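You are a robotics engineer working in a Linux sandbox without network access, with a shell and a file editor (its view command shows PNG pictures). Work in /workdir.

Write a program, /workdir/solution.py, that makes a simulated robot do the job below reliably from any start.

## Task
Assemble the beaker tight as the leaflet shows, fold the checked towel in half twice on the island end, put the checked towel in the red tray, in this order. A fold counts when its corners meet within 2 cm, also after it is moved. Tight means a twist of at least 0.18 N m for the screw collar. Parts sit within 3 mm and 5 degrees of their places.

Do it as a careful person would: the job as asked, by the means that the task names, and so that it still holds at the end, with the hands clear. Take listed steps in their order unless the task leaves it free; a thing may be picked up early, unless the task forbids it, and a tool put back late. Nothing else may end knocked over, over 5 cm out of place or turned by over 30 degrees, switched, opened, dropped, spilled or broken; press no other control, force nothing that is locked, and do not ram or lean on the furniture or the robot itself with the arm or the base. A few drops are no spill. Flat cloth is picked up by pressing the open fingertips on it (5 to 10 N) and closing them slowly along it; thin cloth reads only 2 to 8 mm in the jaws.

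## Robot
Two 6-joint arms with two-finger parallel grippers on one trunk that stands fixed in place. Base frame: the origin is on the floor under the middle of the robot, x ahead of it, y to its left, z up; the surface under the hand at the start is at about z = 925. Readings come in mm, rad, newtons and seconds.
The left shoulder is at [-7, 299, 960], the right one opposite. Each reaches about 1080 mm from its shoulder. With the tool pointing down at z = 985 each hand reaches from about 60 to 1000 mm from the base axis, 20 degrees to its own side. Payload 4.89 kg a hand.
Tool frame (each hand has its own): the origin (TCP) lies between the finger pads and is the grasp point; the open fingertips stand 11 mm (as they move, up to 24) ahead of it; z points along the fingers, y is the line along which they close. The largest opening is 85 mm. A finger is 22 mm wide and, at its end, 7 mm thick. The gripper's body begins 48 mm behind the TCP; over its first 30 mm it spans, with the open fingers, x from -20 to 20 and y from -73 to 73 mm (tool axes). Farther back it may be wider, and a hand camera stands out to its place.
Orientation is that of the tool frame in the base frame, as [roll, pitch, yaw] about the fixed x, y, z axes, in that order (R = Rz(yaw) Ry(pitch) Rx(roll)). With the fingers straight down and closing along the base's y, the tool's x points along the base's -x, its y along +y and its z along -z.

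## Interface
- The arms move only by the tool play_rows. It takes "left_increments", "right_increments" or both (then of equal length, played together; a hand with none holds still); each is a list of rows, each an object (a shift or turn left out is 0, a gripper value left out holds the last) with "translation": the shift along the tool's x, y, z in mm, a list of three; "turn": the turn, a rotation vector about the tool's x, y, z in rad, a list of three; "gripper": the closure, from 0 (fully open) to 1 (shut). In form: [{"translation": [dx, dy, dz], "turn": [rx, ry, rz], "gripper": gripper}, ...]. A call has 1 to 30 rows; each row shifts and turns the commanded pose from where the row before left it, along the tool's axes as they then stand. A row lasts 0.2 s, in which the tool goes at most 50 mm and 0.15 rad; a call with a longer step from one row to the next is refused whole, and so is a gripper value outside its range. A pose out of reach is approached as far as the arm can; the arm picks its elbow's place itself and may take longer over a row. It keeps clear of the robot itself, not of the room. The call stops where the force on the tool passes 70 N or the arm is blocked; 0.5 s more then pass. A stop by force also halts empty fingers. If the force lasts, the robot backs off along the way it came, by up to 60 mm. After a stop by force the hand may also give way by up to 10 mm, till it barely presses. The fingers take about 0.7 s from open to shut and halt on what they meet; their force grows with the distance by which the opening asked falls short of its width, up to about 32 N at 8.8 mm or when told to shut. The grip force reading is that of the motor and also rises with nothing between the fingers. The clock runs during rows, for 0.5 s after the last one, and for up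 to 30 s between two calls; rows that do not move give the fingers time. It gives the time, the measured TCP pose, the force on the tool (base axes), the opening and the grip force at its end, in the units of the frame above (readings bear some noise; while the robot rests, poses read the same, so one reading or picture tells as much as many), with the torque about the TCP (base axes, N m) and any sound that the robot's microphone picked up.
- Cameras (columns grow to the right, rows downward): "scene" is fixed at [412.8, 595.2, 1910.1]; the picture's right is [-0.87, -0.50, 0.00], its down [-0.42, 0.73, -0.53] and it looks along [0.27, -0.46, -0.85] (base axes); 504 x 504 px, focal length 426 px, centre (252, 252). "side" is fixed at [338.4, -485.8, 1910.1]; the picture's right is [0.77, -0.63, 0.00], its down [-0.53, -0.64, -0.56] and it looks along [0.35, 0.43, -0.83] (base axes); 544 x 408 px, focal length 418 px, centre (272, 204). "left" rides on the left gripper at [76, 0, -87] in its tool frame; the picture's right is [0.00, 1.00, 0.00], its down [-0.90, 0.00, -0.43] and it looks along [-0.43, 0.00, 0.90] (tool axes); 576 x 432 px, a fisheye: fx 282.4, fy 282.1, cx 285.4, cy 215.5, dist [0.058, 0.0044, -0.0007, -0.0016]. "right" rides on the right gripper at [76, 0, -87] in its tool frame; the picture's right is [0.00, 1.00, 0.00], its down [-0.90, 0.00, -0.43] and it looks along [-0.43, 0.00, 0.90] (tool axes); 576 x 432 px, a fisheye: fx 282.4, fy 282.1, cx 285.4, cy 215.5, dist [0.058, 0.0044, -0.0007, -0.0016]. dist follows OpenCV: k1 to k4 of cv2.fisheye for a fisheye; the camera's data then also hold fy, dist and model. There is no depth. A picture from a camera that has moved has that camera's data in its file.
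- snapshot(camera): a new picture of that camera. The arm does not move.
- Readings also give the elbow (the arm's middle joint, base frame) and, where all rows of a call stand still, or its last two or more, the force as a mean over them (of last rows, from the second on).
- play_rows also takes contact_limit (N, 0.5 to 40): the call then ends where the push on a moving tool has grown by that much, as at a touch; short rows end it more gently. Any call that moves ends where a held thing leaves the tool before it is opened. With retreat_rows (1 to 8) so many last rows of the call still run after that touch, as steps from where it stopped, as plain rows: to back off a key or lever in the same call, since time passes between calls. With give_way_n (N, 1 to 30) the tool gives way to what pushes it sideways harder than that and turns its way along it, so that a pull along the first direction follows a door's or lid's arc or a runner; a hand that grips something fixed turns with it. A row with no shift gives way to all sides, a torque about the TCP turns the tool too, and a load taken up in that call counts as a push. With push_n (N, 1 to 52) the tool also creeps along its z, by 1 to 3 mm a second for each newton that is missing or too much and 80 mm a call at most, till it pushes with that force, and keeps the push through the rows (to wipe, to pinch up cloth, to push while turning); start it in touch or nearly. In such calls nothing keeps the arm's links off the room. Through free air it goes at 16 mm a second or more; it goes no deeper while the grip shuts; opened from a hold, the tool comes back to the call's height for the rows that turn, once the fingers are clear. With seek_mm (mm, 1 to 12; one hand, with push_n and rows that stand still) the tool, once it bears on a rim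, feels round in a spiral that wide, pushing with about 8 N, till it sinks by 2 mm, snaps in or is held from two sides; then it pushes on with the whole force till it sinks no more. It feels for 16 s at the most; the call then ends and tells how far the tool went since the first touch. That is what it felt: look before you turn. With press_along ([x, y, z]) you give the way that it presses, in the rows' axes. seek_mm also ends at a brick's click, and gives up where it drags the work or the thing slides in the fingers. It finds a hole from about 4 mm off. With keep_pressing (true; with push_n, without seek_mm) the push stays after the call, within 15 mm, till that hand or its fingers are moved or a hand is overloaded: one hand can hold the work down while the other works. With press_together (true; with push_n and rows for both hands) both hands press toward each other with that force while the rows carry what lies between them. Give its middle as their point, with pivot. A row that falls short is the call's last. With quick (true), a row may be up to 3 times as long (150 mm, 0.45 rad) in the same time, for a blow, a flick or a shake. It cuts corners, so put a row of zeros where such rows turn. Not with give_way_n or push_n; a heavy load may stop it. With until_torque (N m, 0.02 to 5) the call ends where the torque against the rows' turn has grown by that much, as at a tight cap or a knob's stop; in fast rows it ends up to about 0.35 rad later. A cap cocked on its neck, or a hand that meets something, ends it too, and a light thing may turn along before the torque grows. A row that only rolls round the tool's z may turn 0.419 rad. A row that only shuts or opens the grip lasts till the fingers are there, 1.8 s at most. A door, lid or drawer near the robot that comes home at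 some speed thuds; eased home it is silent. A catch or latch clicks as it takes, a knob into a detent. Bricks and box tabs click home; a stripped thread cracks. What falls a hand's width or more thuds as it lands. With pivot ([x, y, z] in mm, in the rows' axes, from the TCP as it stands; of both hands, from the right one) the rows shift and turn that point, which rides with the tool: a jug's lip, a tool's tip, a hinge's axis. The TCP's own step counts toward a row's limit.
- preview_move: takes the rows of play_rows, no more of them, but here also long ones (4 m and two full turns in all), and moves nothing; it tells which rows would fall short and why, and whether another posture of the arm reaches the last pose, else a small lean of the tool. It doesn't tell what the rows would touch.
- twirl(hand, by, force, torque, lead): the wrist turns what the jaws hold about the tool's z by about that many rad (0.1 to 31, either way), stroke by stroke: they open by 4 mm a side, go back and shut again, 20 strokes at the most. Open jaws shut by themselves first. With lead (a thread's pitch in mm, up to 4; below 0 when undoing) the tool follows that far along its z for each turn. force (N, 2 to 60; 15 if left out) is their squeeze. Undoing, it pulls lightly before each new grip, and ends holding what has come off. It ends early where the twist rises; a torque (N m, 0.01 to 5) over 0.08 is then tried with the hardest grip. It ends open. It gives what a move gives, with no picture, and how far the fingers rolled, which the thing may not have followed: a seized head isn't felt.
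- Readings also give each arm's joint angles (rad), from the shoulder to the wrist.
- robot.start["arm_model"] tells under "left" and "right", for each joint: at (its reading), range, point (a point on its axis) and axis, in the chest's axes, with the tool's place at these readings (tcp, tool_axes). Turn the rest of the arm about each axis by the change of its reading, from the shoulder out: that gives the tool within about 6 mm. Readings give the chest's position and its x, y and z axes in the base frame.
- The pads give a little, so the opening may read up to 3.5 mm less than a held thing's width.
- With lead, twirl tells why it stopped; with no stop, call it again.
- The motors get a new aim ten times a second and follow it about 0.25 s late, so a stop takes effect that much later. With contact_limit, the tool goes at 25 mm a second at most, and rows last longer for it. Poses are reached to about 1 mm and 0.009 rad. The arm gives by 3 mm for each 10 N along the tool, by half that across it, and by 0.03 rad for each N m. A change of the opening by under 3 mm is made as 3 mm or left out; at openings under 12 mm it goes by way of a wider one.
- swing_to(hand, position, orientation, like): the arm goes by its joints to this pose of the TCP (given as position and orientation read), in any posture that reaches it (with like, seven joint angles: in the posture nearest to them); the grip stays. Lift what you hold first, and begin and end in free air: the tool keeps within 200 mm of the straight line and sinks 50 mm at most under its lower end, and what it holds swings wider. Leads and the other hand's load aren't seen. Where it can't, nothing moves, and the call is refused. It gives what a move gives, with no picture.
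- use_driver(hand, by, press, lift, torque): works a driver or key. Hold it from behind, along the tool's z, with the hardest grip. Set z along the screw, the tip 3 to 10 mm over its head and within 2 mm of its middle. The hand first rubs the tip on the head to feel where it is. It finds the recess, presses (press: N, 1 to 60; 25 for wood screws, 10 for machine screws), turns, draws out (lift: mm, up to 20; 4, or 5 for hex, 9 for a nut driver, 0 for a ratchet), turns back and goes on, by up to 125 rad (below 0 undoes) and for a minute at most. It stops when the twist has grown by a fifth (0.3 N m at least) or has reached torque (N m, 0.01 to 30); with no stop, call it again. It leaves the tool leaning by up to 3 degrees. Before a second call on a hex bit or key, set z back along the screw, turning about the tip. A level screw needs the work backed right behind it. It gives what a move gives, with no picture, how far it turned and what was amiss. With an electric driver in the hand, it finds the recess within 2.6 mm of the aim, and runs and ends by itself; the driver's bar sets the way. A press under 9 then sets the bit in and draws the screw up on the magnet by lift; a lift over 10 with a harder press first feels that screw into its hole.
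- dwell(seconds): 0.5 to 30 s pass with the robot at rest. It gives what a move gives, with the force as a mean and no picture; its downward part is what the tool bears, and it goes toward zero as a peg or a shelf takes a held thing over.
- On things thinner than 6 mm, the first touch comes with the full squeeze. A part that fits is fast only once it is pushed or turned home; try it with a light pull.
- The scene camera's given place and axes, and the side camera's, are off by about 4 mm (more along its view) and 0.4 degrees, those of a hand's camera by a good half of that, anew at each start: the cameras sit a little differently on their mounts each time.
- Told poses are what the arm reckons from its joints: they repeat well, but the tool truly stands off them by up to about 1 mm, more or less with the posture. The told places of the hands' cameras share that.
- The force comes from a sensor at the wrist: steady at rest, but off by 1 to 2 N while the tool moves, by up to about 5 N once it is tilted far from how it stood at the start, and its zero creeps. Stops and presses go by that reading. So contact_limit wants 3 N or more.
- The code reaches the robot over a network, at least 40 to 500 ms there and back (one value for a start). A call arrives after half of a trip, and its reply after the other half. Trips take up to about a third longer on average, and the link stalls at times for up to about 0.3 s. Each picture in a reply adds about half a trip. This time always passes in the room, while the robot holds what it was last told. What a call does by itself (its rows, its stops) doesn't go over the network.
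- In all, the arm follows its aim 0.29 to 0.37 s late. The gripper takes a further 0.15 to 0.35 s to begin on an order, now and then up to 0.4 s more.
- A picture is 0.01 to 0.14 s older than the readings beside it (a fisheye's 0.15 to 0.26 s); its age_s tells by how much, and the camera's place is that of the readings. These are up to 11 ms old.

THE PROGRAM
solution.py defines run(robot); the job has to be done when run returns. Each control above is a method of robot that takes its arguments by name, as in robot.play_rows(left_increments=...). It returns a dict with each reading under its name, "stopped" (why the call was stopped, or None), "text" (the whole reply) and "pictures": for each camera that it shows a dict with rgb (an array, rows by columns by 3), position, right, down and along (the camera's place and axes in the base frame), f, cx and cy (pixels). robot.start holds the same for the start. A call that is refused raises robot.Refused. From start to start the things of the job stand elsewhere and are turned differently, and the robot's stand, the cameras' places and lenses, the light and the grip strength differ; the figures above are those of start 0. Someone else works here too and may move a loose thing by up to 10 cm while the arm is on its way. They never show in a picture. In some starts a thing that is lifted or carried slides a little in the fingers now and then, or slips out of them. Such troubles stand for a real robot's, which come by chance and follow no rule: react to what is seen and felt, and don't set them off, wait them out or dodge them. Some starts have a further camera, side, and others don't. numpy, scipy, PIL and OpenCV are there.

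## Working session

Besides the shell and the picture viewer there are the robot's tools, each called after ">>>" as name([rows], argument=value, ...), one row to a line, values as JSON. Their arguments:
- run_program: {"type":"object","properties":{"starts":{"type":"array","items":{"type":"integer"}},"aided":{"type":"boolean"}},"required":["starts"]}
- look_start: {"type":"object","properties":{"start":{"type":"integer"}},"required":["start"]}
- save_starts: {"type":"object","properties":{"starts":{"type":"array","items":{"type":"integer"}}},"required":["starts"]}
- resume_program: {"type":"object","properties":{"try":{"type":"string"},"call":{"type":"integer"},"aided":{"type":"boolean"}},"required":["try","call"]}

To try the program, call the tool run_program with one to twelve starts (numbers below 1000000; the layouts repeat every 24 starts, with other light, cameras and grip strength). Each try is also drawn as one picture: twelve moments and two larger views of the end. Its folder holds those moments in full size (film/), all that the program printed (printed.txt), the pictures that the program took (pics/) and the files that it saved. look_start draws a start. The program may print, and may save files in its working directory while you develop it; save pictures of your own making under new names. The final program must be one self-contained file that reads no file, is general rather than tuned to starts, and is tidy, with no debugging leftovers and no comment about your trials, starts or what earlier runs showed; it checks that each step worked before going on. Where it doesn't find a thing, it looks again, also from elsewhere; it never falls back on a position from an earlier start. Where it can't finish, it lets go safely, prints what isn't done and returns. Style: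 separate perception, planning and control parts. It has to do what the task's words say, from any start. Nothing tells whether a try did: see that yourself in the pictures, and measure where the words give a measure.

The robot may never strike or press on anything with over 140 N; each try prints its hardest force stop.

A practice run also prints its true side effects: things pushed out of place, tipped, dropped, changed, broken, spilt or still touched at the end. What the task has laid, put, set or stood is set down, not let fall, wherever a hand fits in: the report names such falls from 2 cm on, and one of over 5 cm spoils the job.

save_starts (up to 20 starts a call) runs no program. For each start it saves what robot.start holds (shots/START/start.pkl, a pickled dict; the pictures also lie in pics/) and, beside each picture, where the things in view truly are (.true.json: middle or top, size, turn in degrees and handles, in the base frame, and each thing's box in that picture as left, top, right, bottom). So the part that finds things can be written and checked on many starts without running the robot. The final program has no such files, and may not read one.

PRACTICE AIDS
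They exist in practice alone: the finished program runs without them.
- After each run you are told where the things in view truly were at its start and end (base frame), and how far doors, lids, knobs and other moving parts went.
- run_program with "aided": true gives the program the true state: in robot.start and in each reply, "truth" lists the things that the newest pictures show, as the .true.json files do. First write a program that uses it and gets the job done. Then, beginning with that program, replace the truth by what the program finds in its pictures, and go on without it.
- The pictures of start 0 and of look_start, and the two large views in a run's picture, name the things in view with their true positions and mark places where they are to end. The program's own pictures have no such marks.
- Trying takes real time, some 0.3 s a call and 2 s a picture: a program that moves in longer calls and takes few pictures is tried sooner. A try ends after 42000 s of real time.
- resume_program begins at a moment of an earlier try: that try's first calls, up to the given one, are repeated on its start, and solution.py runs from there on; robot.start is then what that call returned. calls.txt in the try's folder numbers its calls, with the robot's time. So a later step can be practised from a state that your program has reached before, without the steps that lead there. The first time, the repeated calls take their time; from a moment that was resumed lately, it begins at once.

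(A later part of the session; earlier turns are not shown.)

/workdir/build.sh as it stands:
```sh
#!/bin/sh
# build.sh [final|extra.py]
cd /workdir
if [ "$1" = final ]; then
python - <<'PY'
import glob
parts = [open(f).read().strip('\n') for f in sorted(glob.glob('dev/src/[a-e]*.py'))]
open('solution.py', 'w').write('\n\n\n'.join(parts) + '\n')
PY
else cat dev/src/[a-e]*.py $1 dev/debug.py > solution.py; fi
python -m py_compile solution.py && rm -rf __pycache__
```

View /workdir/v/a.png

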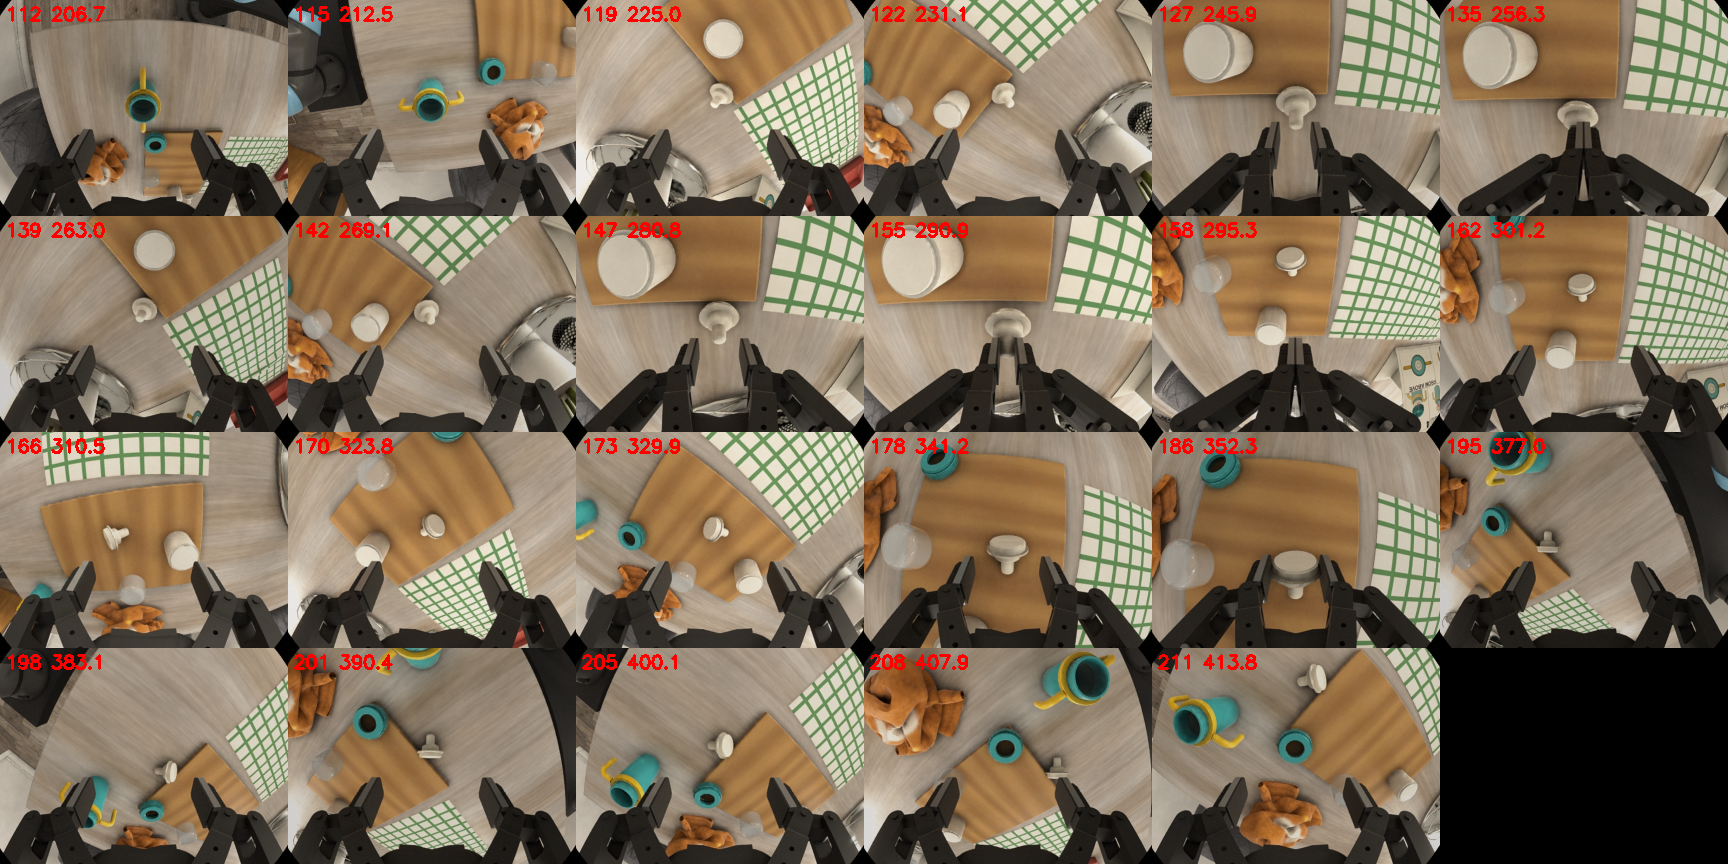

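```bash
cd /workdir && cat dev/src/c1_grips.py; cat dev/debug.py
```

```text
class Scene:
    """What is known of the things on the island."""

    def __init__(self):
        self.poses = {}
        self.fitted, self.misses = [], []
        self.board = self.tray = None
        self.clutter = np.zeros((0, 3))

    def standing(self, cup):
        """The pose of an upright cup, set to the height of what it stands on."""
        return Pose(at_height(cup.p, CUP.height + (BOARD_TOP if self.board.outside(cup.p) < 0 else TABLE)))

    def note(self, shape, pose):
        """Note where a shape is, never sunk into the island. The cup takes its parts along, as long as it stands."""
        pose = pose.shifted(max(TABLE - pose(shape.points)[:, 2].min(), 0) * Z)
        if shape is CUP:
            if pose.axis[2] > 0.999:
                pose = self.standing(pose)
            else:
                self.fitted.clear()
            for part in self.fitted:
                self.poses[part] = self.poses[part].shifted(pose.p - self.poses[CUP].p)
        self.poses[shape] = pose

    def seat(self, shape, R=np.eye(3)):
        return Pose(self.poses[CUP].p + SEATS[shape] * Z, R)

    def on_cup(self, shape, pose=None):
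        pose = pose or self.poses.get(shape)
        return shape in SEATS and CUP in self.poses and pose is not None and norm(pose.p - self.seat(shape).p) < 35

    def merit(self, shape, pose, support):
        """A pose counts for less where the shape would lean, float over the island or be sunk into it."""
        points = pose(shape.points)
        floating = points[:, 2].min() - self.floor(pose(shape.middle), 3) - RING_ON_POST * (shape is RING)
        sunk = (self.floor(points, -5) - points[:, 2]).max() - 1
        gap = 0 if self.on_cup(shape, pose) else max(floating, sunk)
        leaning = shape.round and 0.13 < angle_between(pose.axis, Z) < 0.8
        return support - np.clip(0.04 * (gap - 3), 0, 0.25) - 0.08 * leaning

    def likeliest(self, shape, fits):
        return max(fits, key=lambda fit: self.merit(shape, *fit), default=(None, 0.0))

    def others(self, *shapes):
        return [(shape, pose) for shape, pose in self.poses.items() if shape not in shapes]

    def hiding(self, shape):
        """The known things that may hide a shape: not those of the beaker, where it lies on top of that."""
        return self.others(shape, CUP, *self.fitted) if self.on_cup(shape) else self.others(shape)

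    def obstacles(self, *ignored):
        points = [pose(shape.points * [share, share, 1]) for shape, pose in self.others(*ignored)
                  for share in ((1, 0.5) if shape.round else (1,))]
        return np.vstack([self.clutter, *points])

    def floor(self, points, margin=5):
        return np.where(self.board.outside(points) < margin, BOARD_TOP, TABLE + 1)

    def free_spot(self, room, *ignored):
        """A place on the bare island with so much room around it, if possible before the board's right corner."""
        wish = at_height(self.board.corners[0] - 110 * X - 10 * Y, TABLE)
        spots, obstacles = grid(wish, 240, 15), self.obstacles(*ignored)[:, :2]
        spots = spots[(spots[:, 0] > wish[0] - 20) & (spots[:, 1] > wish[1] - 125)]
        gaps = np.minimum(norm(spots[:, None, :2] - obstacles).min(axis=1), self.board.outside(spots) + 30)
        return spots[np.argmin(norm(spots - wish) + 10 * np.maximum(room - gaps, 0))]


@dataclass
class Grip:
    """A way to hold a shape: the tool's pose in the shape's frame as it closes, and once the pads have righted it."""
    tool: Pose
    held: Pose
    width: float
    opening: float
    cost: float


def pads_at(point, approach, closing, width):
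    """The tool pose that has the point between the pads, 8 mm behind their tips."""
    return Pose(point + (8 - tip_ahead(width)) * approach, np.c_[np.cross(closing, approach), closing, approach])


def skewed(tool, point, turn):
    return Pose(point, turned(turn)) @ Pose(-point) @ tool


ROUND_GRIPS = {CUP: (55.8, 48), SPOUT: (14.5, 16), COLLAR: (58, 17.5), COVER: (56, 30)}


def round_grips(shape):
    width, deepest = ROUND_GRIPS[shape]
    for turn in np.linspace(-np.pi, np.pi, 24, endpoint=False):
        for pitch in (0, -0.22, 0.22, -0.45, 0.45):
            for less in (0, 3):
                depth = deepest - less - 8 * np.cos(pitch) - 9 * abs(np.sin(pitch))
                tool = pads_at(-depth * Z, turned(pitch * heading(turn)) @ -Z, heading(turn), width)
                for spare in (22, 12):
                    yield Grip(tool, tool, width, width + spare, 3 * abs(pitch) + 0.2 * less + 0.4 * (spare < 20))


def handle_grips():
    """The ring by the bend of a handle. The pads may turn it into their plane, if the camera can then see its band."""
    for side in (-1, 1):
        bend = np.array([side * 50, 0, -4.5])
        for closing, pitch, depth in product((Y, -Y), (0, 0.25, 0.5), (17, 12, 7)):
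            held = pads_at(bend - depth * Z, turned(side * pitch * Y) @ -Z, closing, 9)
            band_hidden = held.R[0, 0] * side > 0
            cost = 1.5 * pitch + 0.08 * (17 - depth) + 1.5 * band_hidden
            for skew, spare in product((0,) if band_hidden else (0, -0.2, 0.2, -0.4, 0.4), (15, 10)):
                yield Grip(skewed(held, bend, skew * X), held, 9, 9 + spare + 30 * abs(skew),
                           cost + 2 * abs(skew) + 0.9 * (spare < 15))


def girth_grips():
    """The ring across its band, between the handles."""
    for turn in np.radians([90, 70, 110, -90, -70, -110]):
        for pitch in (0, -0.2, 0.2, -0.4, 0.4, -0.6, 0.6):
            tool = pads_at(-3 * Z, turned(pitch * heading(turn)) @ -Z, heading(turn), 60)
            for spare in (20, 12):
                yield Grip(tool, tool, 60, 60 + spare, 2.5 + 1.5 * abs(pitch) + abs(np.cos(turn)) + 0.4 * (spare < 20))


def band_grips():
    """The ring by the flat faces of its band: good enough to move it, though not to fit it."""
    turns = np.radians([50, 70, 90, 110, 130, -50, -70, -90, -110, -130])
    for turn, closing, pitch, skew in product(turns, (Z, -Z), (0, -0.35, 0.35), (0, -0.2, 0.2, -0.4, 0.4)):
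        point = 27 * heading(turn) - 4.25 * Z
        held = pads_at(point, -heading(turn + pitch), closing, 8.5)
        yield Grip(skewed(held, point, skew * np.cross(Z, heading(turn))), held, 8.5, 28,
                   abs(pitch) + abs(np.cos(turn)) + 4 * abs(skew))


# Where a toppled shape can be gripped: its width there, the place, and what speaks against it.
WAISTS = {CUP: [(55.5, -50 * Z, 0), (55.5, -34 * Z, 0.2), (55.5, -68 * Z, 0.2)],
          RING: [(9, side * 56.5 * X - 34 * Z, 0) for side in (-1, 1)],
          SPOUT: [(14.5, -9 * Z, 0), (45, -31 * Z, 0.5)], COLLAR: [(58, -16 * Z, 0)], COVER: [(56, -29 * Z, 0)]}


def waist_grips(shape, pose):
    """Grips on a toppled shape that close level, so that the hand can tip it back about the line of closing."""
    if not shape.round:
        lines = [pose.R[:, 0]]
    elif abs(pose.axis[2]) < 0.97:
        lines = [unit(np.cross(Z, pose.axis))]
    else:
        lines = [heading(turn) for turn in np.arange(0, np.pi, 0.4)]
    slants = np.arange(-1.2, 1.25, 0.1)
    for (width, point, cost), line, sign, slant, deeper in product(WAISTS[shape], lines, (1, -1), slants, (5, 0)):
        approach = turned(slant * line) @ unit(line[2] * line - Z)
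        tool = pose.inverse() @ pads_at(pose(point) + deeper * approach, approach, sign * line, width)
        if min(clearance(backed_off(tool, back), width + 14, shape.points) for back in (0, 15)) > 2.5:
            yield Grip(tool, tool, width, width + 14, cost + 0.3 * (deeper == 0))


def grips_for(shape):
    return [*handle_grips(), *girth_grips()] if shape is RING else list(round_grips(shape))


def backed_off(tool, distance):
    return tool.shifted(-distance * tool.axis)


def clearance(tool, opening, obstacles):
    """The gap between the gripper, with its camera, and the nearest of the points."""
    local = tool.inverse()(obstacles[norm(obstacles - tool.p) < 170])
    gap, tip = opening / 2, tip_ahead(opening)
    local[:, 1] = np.abs(local[:, 1])
    blocks = [([-11, gap, -30], [11, gap + 7, tip + 2]), ([-8, gap, -30], [8, gap + 13, tip - 7]),
              ([-16, gap - 1, -40], [16, gap + 18, tip - 39]), ([-20, 0, -160], [20, 0.4 * gap + 52, -44]),
              ([-42, 0, -160], [100, 42, -62])]
    return min(norm(np.maximum(np.maximum(low - local, local - high), 0)).min(initial=99)
               for low, high in np.array(blocks))


def height_over_floor(tool, grip, scene):
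    points = tool(hand_points(grip.opening, grip.width))
    return (points[:, 2] - scene.floor(points)).min()


def lean_of(tool):
    return angle_between(tool.axis, -Z)


def grip_cost(grip, tool, scene, obstacles, most_lean=1.1):
    """How awkward a grip is with the tool in that pose; infinite where it would touch something or keeps missing."""
    misses = sum(norm(miss.p - tool.p) < 15 and norm(rotvec(miss.R.T @ tool.R)) < 0.35 for miss in scene.misses)
    if misses > 1 or lean_of(tool) > most_lean or height_over_floor(tool, grip, scene) < 0.8:
        return np.inf
    gap = min(clearance(backed_off(tool, back), grip.opening, obstacles) for back in (0, 25))
    crowded = (max(0, 14 - gap) / 7) ** 2 if gap > 1.5 else np.inf
    return grip.cost + 0.7 * lean_of(tool) + crowded + 0.15 * (1 + tool.R[0, 0]) + 2 * misses


def cheapest_first(options, cost):
    priced = sorted(((cost(option), option) for option in options), key=lambda pair: pair[0])
    return [option for price, option in priced if price < np.inf]


def workable(tool, arm, obstacles):
    return arm.reaches(tool, backed_off(tool, 70), tool.shifted(70 * Z), obstacles=obstacles)


def clears_board(tool, scene):
    """Whether the wrist is high above the board, or else beside it."""
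    wrist = backed_off(tool, 155).p
    return wrist[2] > BOARD_TOP + 80 or scene.board.outside(wrist) > 60


def choose_grip(shape, pose, grips, scene, arm):
    obstacles = scene.obstacles(shape)
    grips = cheapest_first(grips, lambda grip: grip_cost(grip, pose @ grip.tool, scene, obstacles))
    return next((grip for grip in grips if workable(pose @ grip.tool, arm, obstacles)), None)


def resting(shape, R, spot):
    """The pose in which a shape so turned rests with its middle over a spot."""
    return Pose(spot - at_height(R @ shape.middle, (shape.points @ R[2]).min()), R)


def restings(shape, R, spot):
    """Such poses all round the upright, the least turned ones first."""
    turns = sorted(np.linspace(-np.pi, np.pi, 16, endpoint=False), key=abs)
    return [resting(shape, turned(turn * Z) @ R, spot) for turn in turns]


def other_restings(shape, pose, R, spot):
    """Those of them that are not much like the pose that the shape already has."""
    return [new for new in restings(shape, R, spot) if norm(new(shape.points) - pose(shape.points)).max() > 20]


def turning(shape, pose, spot, scene, arm):
    """A grip on the ring's band, and a pose to lay it down in, turned so that it can then be taken by a handle."""
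    grip, obstacles = shape is RING and choose_grip(shape, pose, band_grips(), scene, arm), scene.obstacles(shape)
    for new in other_restings(shape, pose, pose.R, spot) if grip else []:
        if workable(new @ grip.held, arm, obstacles) and choose_grip(shape, new, grips_for(shape), scene, arm):
            return grip, new
    return None


def righting(shape, pose, spot, scene, arm):
    """A grip on a toppled shape, and a pose to put it down in: as nearly upright as can be, or else just as it lies."""
    obstacles, options = scene.obstacles(shape), []
    for grip in waist_grips(shape, pose):
        tool = pose @ grip.tool
        cost = grip_cost(grip, tool, scene, obstacles, 1.25)
        for turn in np.arange(-2.4, 2.45, 0.1) if cost < np.inf else []:
            new = resting(shape, turned(turn * tool.R[:, 1]) @ pose.R, spot)
            tilt, leans = angle_between(new.axis, Z), np.array([lean_of(tool), lean_of(new @ grip.tool)])
            better = tilt < min(1.67, angle_between(pose.axis, Z) - 0.5)
            if leans[1] < 1.25 and (better or abs(turn) < 0.05):
                options.append((cost + (5 * tilt if better else 20) + leans @ leans, grip, new))
    for _, grip, new in cheapest_first(options, lambda option: option[0]):
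        if height_over_floor(new @ grip.tool, grip, scene) > 3 and workable(pose @ grip.tool, arm, obstacles):
            for laid in other_restings(shape, pose, new.R, spot):
                tool = laid @ grip.tool
                if clears_board(tool, scene) and grip_cost(grip, tool, scene, obstacles, 1.25) < 3:
                    if workable(tool, arm, obstacles):
                        return grip, laid
    return None


def upright_turns(shape, held, tool):
    """Upright orientations for a held shape, those first that need the least turning of the tool."""
    if shape is RING:
        options = [turned(turn * Z) for turn in (0, np.pi, 0.5, -0.5, np.pi - 0.5, np.pi + 0.5)]
        return sorted(options, key=lambda R: (abs(R[0, 1]) > 0.1, (R @ held.R.T)[0, 0]))
    upright = turn_onto((tool @ held).axis, Z) @ tool.R @ held.R
    options = [turned(turn * Z) @ upright for turn in np.linspace(-np.pi, np.pi, 16, endpoint=False)]
    return sorted(options, key=lambda R: (R @ held.R.T)[0, 0])


def hooking(seat, mouth, low):
    """Poses that bring a part in slantwise: its low side passes the rim, draws the cup into line, and it is righted.

    mouth is the radius (below 0 for a plug), how deep that edge lies under the part's top, and how far it goes in.
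    """
    radius, depth, entry = mouth
    edge = seat.p + (entry - depth) * Z + abs(radius) * low
    slant = Pose(edge, turned(0.15 * np.cross(Z, low))) @ Pose(-edge) @ seat.shifted(entry * Z)
    out = np.sign(radius) * low
    return (slant.shifted(3.5 * out + 3 * Z), slant.shifted(3.5 * out - 5 * Z),
            slant.shifted(-1.2 * out), seat.shifted(entry * Z - 1.2 * out))


def cruising_height(start, goal, body, obstacles):
    """The TCP's height that takes a body, given as points in the tool frame, over all that lies between two poses."""
    spanned = np.vstack([body @ start.toward(goal, share).R.T for share in np.linspace(0, 1, 5)])
    way, offsets = (goal.p - start.p)[:2], obstacles[:, :2] - start.p[:2]
    aside = norm(offsets - np.outer(np.clip(offsets @ way / (way @ way + 1e-9), 0, 1), way))
    return obstacles[aside < norm(spanned[:, :2]).max() + 15, 2].max(initial=BOARD_TOP) + 18 - spanned[:, 2].min()


def looking_at(target, yaw, distance, mount, arm, pitch=0.0, above=0.07):
    """A tool pose within reach from which the camera has the target by that angle above the picture's middle."""
    sight = mount.R @ unit([0, -np.tan(above), 1])
    for share, more in [(1, 0), (1, 0.15), (0.7, 0.3), (0.4, 0.45), (0, 0.6)]:
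        R = pointing_down(share * yaw, pitch + more)
        tool = Pose(target - R @ (distance * sight + mount.p), R)
        if arm.reaches(tool, tool.shifted(20 * Z)):
            return tool
    raise Trouble('a place that has to be looked at is out of reach')



# ---- development hooks (not part of the final program)
import pickle, time, traceback, functools, os
np.set_printoptions(precision=1, suppress=True, linewidth=200)
_LOG = open('log.txt', 'w'); _T = {}; _STATE = {'n': 0, 'rig': None, 'scene': None}; _CHECK = {}
_NAMES = {'cup': 'beaker cup', 'handle ring': 'handle ring', 'spout': 'spout', 'screw collar': 'screw collar', 'cover': 'spout cover'}
def _fmt(a):
    if isinstance(a, (float, np.floating)): return f'{a:.2f}'
    if isinstance(a, Pose): return f'{a.p} tilt {np.degrees(angle_between(a.axis, Z)):.0f}'
    if isinstance(a, Shape): return a.name
    if isinstance(a, Cloth): return f'{a.corners[:, :2].round().astype(int).tolist()} size {a.size} fill {a.fill:.2f} stray {a.stray:.0f} whole {a.whole}'
    if isinstance(a, Quad): return f'{a.corners[:, :2].round().astype(int).tolist()}'
    if isinstance(a, (tuple, list)): return '(' + ', '.join(_fmt(x) for x in a[:6]) + ')'
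    if isinstance(a, Hand): return a.side
    if isinstance(a, (View, Grip)): return type(a).__name__
    return str(a)[:160]
def DEBUG(*a):
    rig = _STATE['rig']
    print(f"{_STATE['n']:4} {rig.reading['time'] if rig else 0:6.1f}", *[_fmt(x) for x in a], file=_LOG, flush=True)
def _err(shape, pose):
    t = _T.get(_NAMES.get(shape.name))
    if not t or pose is None: return ''
    return f"err {pose([0, 0, -27 if shape is RING else -shape.height / 2]) - t['centre']} truetilt {t['tilt']}"
class _Spy:
    def __init__(s, robot): s.robot, s.start, s.Refused = robot, robot.start, robot.Refused
    def __getattr__(s, name):
        def call(**k):
            r = getattr(s.robot, name)(**k); _STATE['n'] += 1
            if name == 'snapshot':
                for t in r.get('truth') or []: _T[t['name']] = t
            else:
                heard = [l for l in r['text'].splitlines() if l.startswith('heard')]
                stop = r['stopped'] if r['stopped'] and 'as much as was asked' not in r['stopped'] else ''
                if heard or stop: DEBUG('  !!', stop[:90], *heard)
                if k.get('push_n', 0) > 30 and not k['right_increments'][0] == {}: DEBUG('    twist', r['right_moment'][2], 'z', r['right_position'][2])
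            return r
        return call
def _wrap(cls, name, after=None):
    f = getattr(cls, name, None)
    if f is None: return
    @functools.wraps(f)
    def g(s, *a, **k):
        try: r = f(s, *a, **k)
        except Trouble as e:
            if not getattr(e, 'told', 0): DEBUG('TROUBLE in', name, e); e.told = 1
            raise
        if after: after(s, r, *a, **k)
        else: DEBUG(name, *a, '->', r)
        return r
    setattr(cls, name, g)
_SHAPES = {s.name: s for s in (CUP, RING, SPOUT, COLLAR, COVER, POST)}
def _plain(a):
    if isinstance(a, Shape): return ('@Shape', a.name)
    if isinstance(a, (Pose, Quad)): return ('@obj', type(a).__name__, _plain(vars(a)))
    if isinstance(a, dict): return ('@dict', [(_plain(k), _plain(v)) for k, v in a.items()])
    if isinstance(a, list): return [_plain(x) for x in a]
    return a
def _back(a):
    if isinstance(a, tuple) and a and isinstance(a[0], str):
        if a[0] == '@Shape': return _SHAPES[a[1]]
        if a[0] == '@obj': return globals()[a[1]](**_back(a[2]))
        if a[0] == '@dict': return {_back(k): _back(v) for k, v in a[1]}
    return [_back(x) for x in a] if isinstance(a, list) else a
def CHECK(tag):
    rig = _STATE['rig']
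    _CHECK[_STATE['n']] = _plain(dict(scene=vars(_STATE['scene']), start={k: v for k, v in _STATE['start'].items() if k not in ('pictures', 'truth')},
                                      hands={h.side: [h.mount, h.cast] for h in (rig.left, rig.right)}))
    pickle.dump(_CHECK, open('check.pkl', 'wb')); DEBUG('== CHECK', tag)
def RESUME(robot, folder=None, n=None):
    """dev/resume.txt: try folder and call number"""
    if folder is None: folder, n = open('/workdir/dev/resume.txt').read().split()
    checks = pickle.load(open(f'/workdir/runs/{folder}/check.pkl', 'rb'))
    state = _back(checks[max(k for k in checks if k <= int(n))])
    now, robot.start = robot.start, state['start']
    rig, scene = Rig(robot), Scene()
    rig.reading = now; _STATE['n'] = int(n); vars(scene).update(state['scene'])
    for h in (rig.left, rig.right): h.mount, h.cast = state['hands'][h.side]
    return rig, scene
def _hook(cls, key):
    init = cls.__init__
    def g(s, *a):
        init(s, *a); _STATE[key] = s
        if key == 'rig': _STATE['start'] = a[0].start
    cls.__init__ = g
_hook(Rig, 'rig'); _hook(Scene, 'scene')
_VIEWS = []
def _looked(s, v):
    v.n = _STATE['n']
    _VIEWS.append(dict(n=v.n, side=s.side, tool=(v.tool.p, v.tool.R), opening=s.opening, mount=None if s.mount is None else (s.mount.p, s.mount.R), cast=s.cast, truth=dict(_T)))
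_wrap(Hand, 'look', _looked)
def _found(tag):
    def log(s, fits, *a, **k):
        r = _STATE['scene'].likeliest(s.shape, fits)
        DEBUG(tag, s.shape, *r, r[0] and _STATE['scene'].merit(s.shape, *r), _err(s.shape, r[0]))
    return log
_wrap(Finder, 'search', _found('  search')); _wrap(Finder, 'follow', _found('  follow'))
_wrap(Finder, 'support', lambda s, r, p: DEBUG('  support', s.shape, r, _err(s.shape, p)))
_wrap(Finder, 'refine_held', lambda s, r, p, tool, *a, **k: DEBUG('  held', s.shape, r[1], 'moved', tool.R.T @ (r[0](s.shape.middle) - p(s.shape.middle)), np.degrees(tool.R.T @ rotvec(r[0].R @ p.R.T)), _err(s.shape, r[0])))
_settled = Finder.settled
def _settled_log(s, pose):
    import sys
    r = _settled(s, pose)
    if sys._getframe(1).f_code.co_name == 'sits': DEBUG('  sits', s.shape, r[1], 'off', r[0].p - pose.p, 'tilt', np.degrees(angle_between(r[0].axis, Z)), _err(s.shape, r[0]))
    return r
Finder.settled = _settled_log
_wrap(Handler, 'take', lambda s, r, shape, *a, **k: DEBUG('take', shape, 'opening', s.hand.opening, 'lean', np.degrees(angle_between(s.hand.pose.axis, -Z)), 'Fz', s.hand.read('ft_force')[2]))
_wrap(Handler, 'release', lambda s, r: DEBUG('  released; Fz', s.hand.read('ft_force')[2]))
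_wrap(Handler, 'fetch', lambda *a: None)
_wrap(Handler, 'put_down', lambda s, r, t: DEBUG('put down', t))
_wrap(Handler, 'lower_onto', lambda s, r, *a, **k: DEBUG('  lowered', r))
for _n in ('survey', 'stand_cup_aside', 'fit', 'tighten', 'close_cover'):
    _wrap(Assembler, _n, lambda s, r, *a, _n=_n: CHECK(_n + ' ' + ' '.join(map(_fmt, a))))
if 'Folder' in globals(): exec(open('/workdir/dev/debug_towel.py').read())
_attempt = attempt
def attempt(step, otherwise):
    def logged():
        try: step()
        except Exception: DEBUG('FAILED', otherwise); traceback.print_exc(file=_LOG); raise
    return _attempt(logged, otherwise)
_run = run
def run(robot):
    t0 = time.time()
    try: _run(_Spy(robot))
    except Exception: DEBUG('CRASH'); traceback.print_exc(file=_LOG); print(traceback.format_exc().splitlines()[-1])
    DEBUG('end; real s', time.time() - t0)
    pickle.dump(_VIEWS, open('views.pkl', 'wb'))
```

```bash
cd /workdir && cat dev/src/b0_shapes.py dev/src/c0_arm.py; sed -n 178,196p runs/101_start231/calls.txt
```

```text
# ======================================================================================================
# Shapes: the gripper and the things of the job, each as a list of convex pieces
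# ======================================================================================================

WIDEST = 85.2
PAD_HALF_WIDTH = 11.0
PAD_THICKNESS = 7.0


def tip_ahead(opening):
    """How far the fingertips stand ahead of the TCP."""
    return float(np.interp(opening, [15, 36, 58, 72, 85], [24, 23, 20, 16.5, 10.5]))


def box(xs, ys, zs):
    return np.array([[x, y, z] for x in xs for y in ys for z in zs], float)


def gripper_pieces(opening):
    """The fingers, their links and the palm, in the tool frame."""
    gap, tip = opening / 2, tip_ahead(opening)
    pieces = [box([-30, 30], [-42, 42], [-60, -78])]
    for side in (-1, 1):
        root = box([-14, 14], side * np.array([gap - 1, gap + 16]), [tip - 39])
        pieces += [box([-PAD_HALF_WIDTH, PAD_HALF_WIDTH], side * np.array([gap, gap + PAD_THICKNESS]), [tip - 38, tip]),
                   box([-8, 8], side * np.array([gap, gap + 13]), [tip - 38, tip - 7]),
                   np.vstack([root, box([-20, 20], side * np.array([0.8 * gap, 0.4 * gap + 50]), [-46]),
                              box([-20, 20], side * np.array([10, 73]), [-68])])]
    return pieces


def hand_points(*openings):
    """Points that span the gripper at these openings, with its wrist and its camera."""
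    return np.vstack([box([-42, 100], [-42, 42], [-160, -62]), *(np.vstack(gripper_pieces(one)) for one in openings)])


def circle(radius, z, count=32):
    turn = np.linspace(0, 2 * np.pi, count, endpoint=False)
    return np.c_[radius * np.cos(turn), radius * np.sin(turn), np.full(count, z)]


WRIST = circle(145, -242)


def lathe(*profile):
    return [np.vstack([circle(*a), circle(*b)]) for a, b in zip(profile, profile[1:]) if a[1] != b[1]]


def rod(path, radius):
    """A round rod along a path that lies in the x-z plane."""
    path, section = np.array(path, float), circle(radius, 0, 12)
    across = np.cross(unit(np.gradient(path, axis=0)), Y)
    rims = [point + section[:, :1] * side + section[:, 1:2] * Y for point, side in zip(path, across)]
    return [np.vstack(pair) for pair in zip(rims, rims[1:])]


def band(inner, outer, top, bottom):
    corners = np.stack([circle(r, z) for r in (inner, outer) for z in (top, bottom)], axis=1)
    return [np.vstack([corners[k - 1], corners[k]]) for k in range(len(corners))]


def handle_path(side):
    bend = [(43 + 14 * np.sin(a), -18.5 + 14 * np.cos(a)) for a in np.linspace(0, np.pi / 2, 4)]
    return [(side * r, 0, z) for r, z in [(29, -4.5), (39, -4.5), *bend, (56.7, -25), (56.4, -49)]]


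@dataclass(eq=False)
class Shape:
    """A rigid thing. Its origin is the middle of its top, its z axis points up when it stands.

    tilts are those at which it stands or leans, toppled those at which it may lie after a fall (degrees).
    sure is the share of its outline that pictures have to confirm.
    """
    name: str
    tint: str
    pieces: list
    tilts: tuple = (0,)
    toppled: tuple = ()
    round: bool = True
    hole: float = 0.0
    sure: float = 0.42

    def __post_init__(self):
        self.points = np.unique(np.vstack(self.pieces).round(3), axis=0)
        self.height = -self.points[:, 2].min()
        self.middle = np.array([0, 0, -self.height / 2])


CUP = Shape('cup', 'teal', lathe((22.7, 0), (23.2, -20.5), (27, -20.5), (27.9, -23), (27.7, -50), (27.2, -78),
                                 (26.6, -104), (25.8, -107)), toppled=(89,), sure=0.3)
RING = Shape('handle ring', 'yellow', band(24.3, 30, 0, -8.5) + rod(handle_path(-1), 4.5) + rod(handle_path(1), 4.5),
             tilts=(0, 55), toppled=(180,), round=False)
SPOUT = Shape('spout', 'white', lathe((5.5, 0), (7.1, -2), (7.25, -17), (12, -22), (14.5, -29.5), (22.5, -29.5),
                                      (22.5, -32), (19.3, -32), (18.2, -40)), tilts=(0, 33), toppled=(62, 119))
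COLLAR = Shape('screw collar', 'teal', lathe((26.1, 0), (26.4, -7), (28.8, -7), (28.8, -21.5)),
               tilts=(0, 19), toppled=(90, 180), hole=15.2)
COVER = Shape('cover', 'clear', lathe((19, 0), (24.3, -3), (27.3, -8), (27.9, -14), (28, -44)),
              tilts=(0, 19), toppled=(90, 180), sure=0.48)
POST = Shape('post', 'white', lathe((24, 0), (26, -2), (25.8, -53)))

# The heights of the parts' tops over that of the cup: as they are put on, and of the collar once it is tight.
SEATS = {RING: -12.0, SPOUT: 32.0, COLLAR: 13.5, COVER: 47.0}
MOUTHS = {RING: (24.0, 8.5, 20.5), SPOUT: (-18.2, 40, 8), COLLAR: (23.5, 21.5, 9), COVER: (26.5, 44, 7)}
TIGHT_COLLAR = 9.0
RING_ON_POST = 13.0
COLLAR_STEP_WIDTH, COLLAR_STEP_HEIGHT = 52.5, 7.0



# ======================================================================================================
# Planning
# ======================================================================================================

class ArmModel:
    """The joints of one arm, to tell beforehand where its tool can go."""

    def __init__(self, start, side):
        model = start['arm_model'][side]
        self.used = norm(np.array(model['axis'])) > 0.5
        chest = Pose(np.array(start['chest position'], float), np.array(start['chest axes'], float).T)
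        self.axes = unit(np.array(model['axis'])[self.used] @ chest.R.T)
        self.points = chest(np.array(model['point'])[self.used])
        self.rest = np.array(model['at'])[self.used]
        self.low, self.high = np.array(model['range'])[self.used].T
        self.tool = Pose(chest(model['tcp']), Rotation.from_euler('xyz', start[side + '_orientation']).as_matrix())

    def forward(self, joints):
        """The tool's pose, and each joint's point and axis."""
        frame, points, axes = Pose(np.zeros(3)), [], []
        for point, axis, angle in zip(self.points, self.axes, joints - self.rest):
            points.append(frame(point))
            axes.append(frame.R @ axis)
            R = turned(axis * angle)
            frame = frame @ Pose(point - R @ point, R)
        return frame @ self.tool, np.array(points), np.array(axes)

    def solve(self, pose, spare=0.2):
        """Joint angles for a pose in the arm's usual posture, or None where they'd come near a limit."""
        joints = self.rest.copy()
        for _ in range(40):
            tool, points, axes = self.forward(joints)
            joints[-1] += axes[-1] @ tool.axis * np.arctan2(tool.R[:, 1] @ pose.R[:, 0] - tool.R[:, 0] @ pose.R[:, 1],
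                                                            tool.R[:, 0] @ pose.R[:, 0] + tool.R[:, 1] @ pose.R[:, 1])
            joints[-1] = (joints[-1] + np.pi) % (2 * np.pi) - np.pi
            tool, points, axes = self.forward(joints)
            error = np.r_[pose.p - tool.p, 300 * rotvec(pose.R @ tool.R.T)]
            if norm(error) < 0.3:
                inside = np.all(joints > self.low + spare) and np.all(joints < self.high - spare)
                return joints if inside else None
            slopes = np.vstack([np.cross(axes, tool.p - points).T, 300 * axes.T])
            step = np.linalg.solve(slopes.T @ slopes + 25 * np.eye(6), slopes.T @ error)
            joints[:-1] = np.clip(joints + step / max(1, 2.5 * np.abs(step).max()), self.low, self.high)[:-1]
            joints[-1] += step[-1]
        return None

    def reaches(self, *poses, obstacles=np.zeros((0, 3))):
        """Whether the arm can take these poses with its wrist clear of the island and of the given points."""
        for pose in poses:
            joints = self.solve(pose)
            if joints is None:
                return False
            wrist = np.vstack([self.forward(joints)[1][3:], pose(WRIST.mean(axis=0))])
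            if wrist[:, 2].min() < BOARD_TOP + 65 or norm(wrist[:, None] - obstacles).min(initial=99) < 80:
                return False
        return True

178 341.2 s snapshot
179 342.5 s play_rows
180 343.8 s play_rows
181 345.0 s play_rows
182 347.7 s play_rows
183 349.8 s play_rows
184 351.0 s play_rows
185 352.1 s play_rows
186 352.3 s snapshot
187 356.7 s play_rows
188 359.8 s play_rows
189 364.9 s play_rows
190 366.7 s play_rows
191 368.6 s play_rows
192 374.1 s play_rows
193 375.7 s play_rows
194 376.8 s play_rows
195 377.0 s snapshot
196 381.8 s play_rows
```

```bash
cd /workdir && cat dev/debug_towel.py && ./build.sh && cat dev/sum.py | head -40
```

```text
def _towel():
    t = _T.get('checked towel')
    if not t: return ''
    C = np.array(t['own_corners']); d = lambda a, b: round(float(norm(C[a] - C[b])))
    return f"true {C[3].round().astype(int).tolist()} {(C[:3] - C[3]).round().astype(int).tolist()} d03 {d(0,3)} d12 {d(1,2)} max {max(d(a, b) for a in range(4) for b in range(4))} top {t['top_z']}"
_wrap(Folder, 'survey', lambda s, r, *a, **k: (DEBUG('survey folds', r.folds, r, r.corners[0, 2] - TABLE), DEBUG('   ', _towel()), CHECK('towel')))
_wrap(Folder, 'pinch', lambda s, r, p, *a, **k: DEBUG('pinch', *[x for h in p for x in (h, h.opening, h.pose(24 * Z) - TABLE * Z)]))
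_wrap(Folder, 'carry', lambda s, r, p, *a, **k: DEBUG('  carry', *[x for h in p for x in (h.opening, h.pose(24 * Z) - TABLE * Z)]))
for _n in ('fold_away', 'fold_across', 'lay_in_tray'): _wrap(Folder, _n, lambda *a, **k: None)
_wrap(Folder, 'locate_edge', lambda s, r: DEBUG('edge', s.edge))
_wrap(Folder, 'slide', lambda s, r, p: DEBUG('  slide', p[0].p, p[-1].p))
_wrap(Folder, 'bring_to_edge', lambda s, r, t: DEBUG('at edge', s.edge, r, _towel()))
_wrap(Folder, 'take_by_faces', lambda s, r, c: DEBUG('faces', s.rig.left.opening, s.rig.left.read('ft_force')))
_find_towel = find_towel
def find_towel(views, *a, **k):
    r = _find_towel(views, *a, **k)
    if len(views) == 1: DEBUG('  towel', r and r.folds, r)
    return r
_find_corner = find_corner
def find_corner(views, corner, *a):
    r = _find_corner(views, corner, *a)
    t = _T.get('checked towel'); near = ''
    if t and r is not None:
        C = np.array(t['own_corners']); near = (r - C[np.argmin(norm(C - r) + 3 * C[:, 2])])
    DEBUG('  corner', corner[:2], '->', None if r is None else r[:2], 'err', near); return r
_find_tray = find_tray
def find_tray(*a):
    r = _find_tray(*a); t = _T.get('red tray')
    DEBUG('  tray', r and r.size, 'err', r and t and (r.centre - t['centre'])[:2]); return r
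"""sum.py NNN : short summary of full runs"""
import sys, glob, re
for d in sorted(glob.glob(f'/workdir/runs/{sys.argv[1]}_start*'), key=lambda d: int(d.split('start')[1])):
    L = open(d + '/log.txt').read().splitlines(); out = []
    for l in L:
        n = l[:4].strip(); t = l[12:].strip()
        if 'TROUBLE' in l or 'CRASH' in l or 'Error' in l: out.append(f'[{n} {t[:90]}]')
        elif t.startswith('!!') and 'heard' not in t and 'push on' not in t and 'torque' not in t and 'touch' not in t: out.append(f'({n} {t[3:75]})')
        elif t.startswith('survey folds'): out.append('f' + t.split()[2])
        elif t.startswith('true') and 'max' in t: m = re.search(r'd03 (\d+) d12 (\d+) max (\d+) top (\d+)', t); out.append('/'.join(m.groups()[1:]))
        elif t.startswith('pinch'): out.append('p' + ','.join(re.findall(r'(?:left|right) ([\d.]+)', t)))
        elif t.startswith('faces'): out.append('F' + t.split()[1])
        elif t.startswith('end;'): out.append(t)
    print(d.split('/')[-1], *out)
```

>>> run_program(starts=[228,231], aided=true)

```text
start 228: the program ran to its end; ended at 987 s after 454 calls; force stops 0; side effects: none; picture: runs/102_start228/film.png
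truly, at the start (base frame, mm): beaker cup middle [610.0, -238.0, 990.0], turned -64.0 degrees; handle ring middle [816.0, -221.0, 953.0], turned 48.0 degrees; spout middle [774.0, -411.0, 952.0], turned -62.0 degrees; screw collar middle [607.0, -341.0, 948.0], turned -59.0 degrees; spout cover middle [706.0, -308.0, 959.0], turned 176.0 degrees; checked towel middle [724.0, 72.0, 926.0], its own corners [[577.0, 278.0, 926.0], [572.0, -133.0, 926.0], [872.0, -136.0, 926.0], [874.0, 275.0, 926.0]], 100% lying open; island end top [640.0, -62.0, 925.0], turned -90.0 degrees; tray top [663.0, 391.0, 929.0], turned -90.0 degrees; orange t-shirt middle [661.0, -539.0, 955.0], its own corners (two of the hem, then the upper outer ends) [[629.0, -550.0, 934.0], [655.0, -557.0, 926.0], [719.0, -625.0, 926.0], [634.0, -439.0, 927.0]], the middle of its top edge [705.0, -522.0, 927.0], 21% lying open; drying board middle [720.0, -280.0, 957.0], turned -97.0 degrees
truly, at the end (base frame, mm): beaker cup middle [446.0, -380.0, 978.0], turned -65.0 degrees; handle ring middle [445.0, -380.0, 993.0], turned 0.0 degrees; spout middle [446.0, -380.0, 1044.0], turned -71.0 degrees; screw collar middle [446.0, -380.0, 1030.0], turned 75.0 degrees; spout cover middle [446.0, -380.0, 1056.0], turned 169.0 degrees; checked towel middle [653.0, 401.0, 932.0], its own corners [[557.0, 470.0, 932.0], [555.0, 468.0, 932.0], [558.0, 468.0, 940.0], [557.0, 472.0, 930.0]], 26% lying open; island end top [640.0, -62.0, 925.0], turned -90.0 degrees; tray top [663.0, 391.0, 929.0], turned -90.0 degrees; red tray middle [663.0, 391.0, 942.0], turned -90.0 degrees; orange t-shirt middle [661.0, -539.0, 955.0], its own corners (two of the hem, then the upper outer ends) [[629.0, -550.0,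 934.0], [655.0, -557.0, 926.0], [719.0, -625.0, 926.0], [634.0, -439.0, 927.0]], the middle of its top edge [705.0, -522.0, 927.0], 21% lying open; beaker leaflet middle [974.0, 313.0, 1058.0], turned -91.0 degrees
truly, parts that move: island top drawer slides from 0 (shut) to 428 (open) mm: 0 at the start, 0 to 0 on the way, 0 at the end; island second drawer slides from 0 (shut) to 428 (open) mm: 0 at the start, 0 to 0 on the way, 0 at the end

start 231: the program ran to its end; ended at 2574 s after 1286 calls; force stops 0; side effects: du ring on the floor; picture: runs/102_start231/film.png
truly, at the start (base frame, mm): beaker cup middle [677.0, -374.0, 990.0], turned -51.0 degrees; handle ring middle [872.0, -432.0, 941.0], turned -87.0 degrees; spout middle [860.0, -302.0, 951.0], turned -96.0 degrees; screw collar middle [560.0, -458.0, 948.0], turned 105.0 degrees; spout cover middle [695.0, -466.0, 959.0], turned 135.0 degrees; checked towel middle [730.0, -34.0, 926.0], its own corners [[600.0, 184.0, 926.0], [562.0, -226.0, 926.0], [860.0, -253.0, 926.0], [896.0, 156.0, 926.0]], 100% lying open; island end top [640.0, -162.0, 925.0], turned -90.0 degrees; tray top [725.0, 301.0, 929.0], turned -94.0 degrees
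truly, at the end (base frame, mm): beaker cup middle [424.0, -491.0, 978.0], turned -51.0 degrees; handle ring middle [338.0, -37.0, 16.0], turned -52.0 degrees; spout middle [860.0, -302.0, 951.0], turned -96.0 degrees; screw collar middle [560.0, -458.0, 948.0], turned 105.0 degrees; spout cover middle [695.0, -466.0, 959.0], turned 135.0 degrees; checked towel middle [716.0, 308.0, 932.0], its own corners [[622.0, 382.0, 932.0], [624.0, 382.0, 933.0], [626.0, 381.0, 942.0], [623.0, 384.0, 930.0]], 26% lying open; island end top [640.0, -162.0, 925.0], turned -90.0 degrees; tray top [725.0, 301.0, 929.0], turned -94.0 degrees; red tray middle [725.0, 301.0, 942.0], turned -94.0 degrees; beaker leaflet middle [1007.0, 178.0, 1058.0], turned -90.0 degrees; drying board middle [690.0, -374.0, 957.0], turned -90.0 degrees; orange t-shirt middle [661.0, -639.0, 955.0], its own corners (two of the hem, then the upper outer ends) [[629.0, -650.0, 934.0], [655.0, -657.0, 926.0], [719.0, -725.0, 926.0], [634.0, -539.0, 927.0]], the middle of its top edge [705.0, -622.0, 927.0], 21% lying open
truly, parts that move: island top drawer slides from 0 (shut) to 428 (open) mm: 0 at the start, 0 to 0 on the way, 0 at the end; island second drawer slides from 0 (shut) to 428 (open) mm: 0 at the start, 0 to 0 on the way, 0 at the end
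Not done: the beaker is not assembled (the handle ring is not to be found).
```

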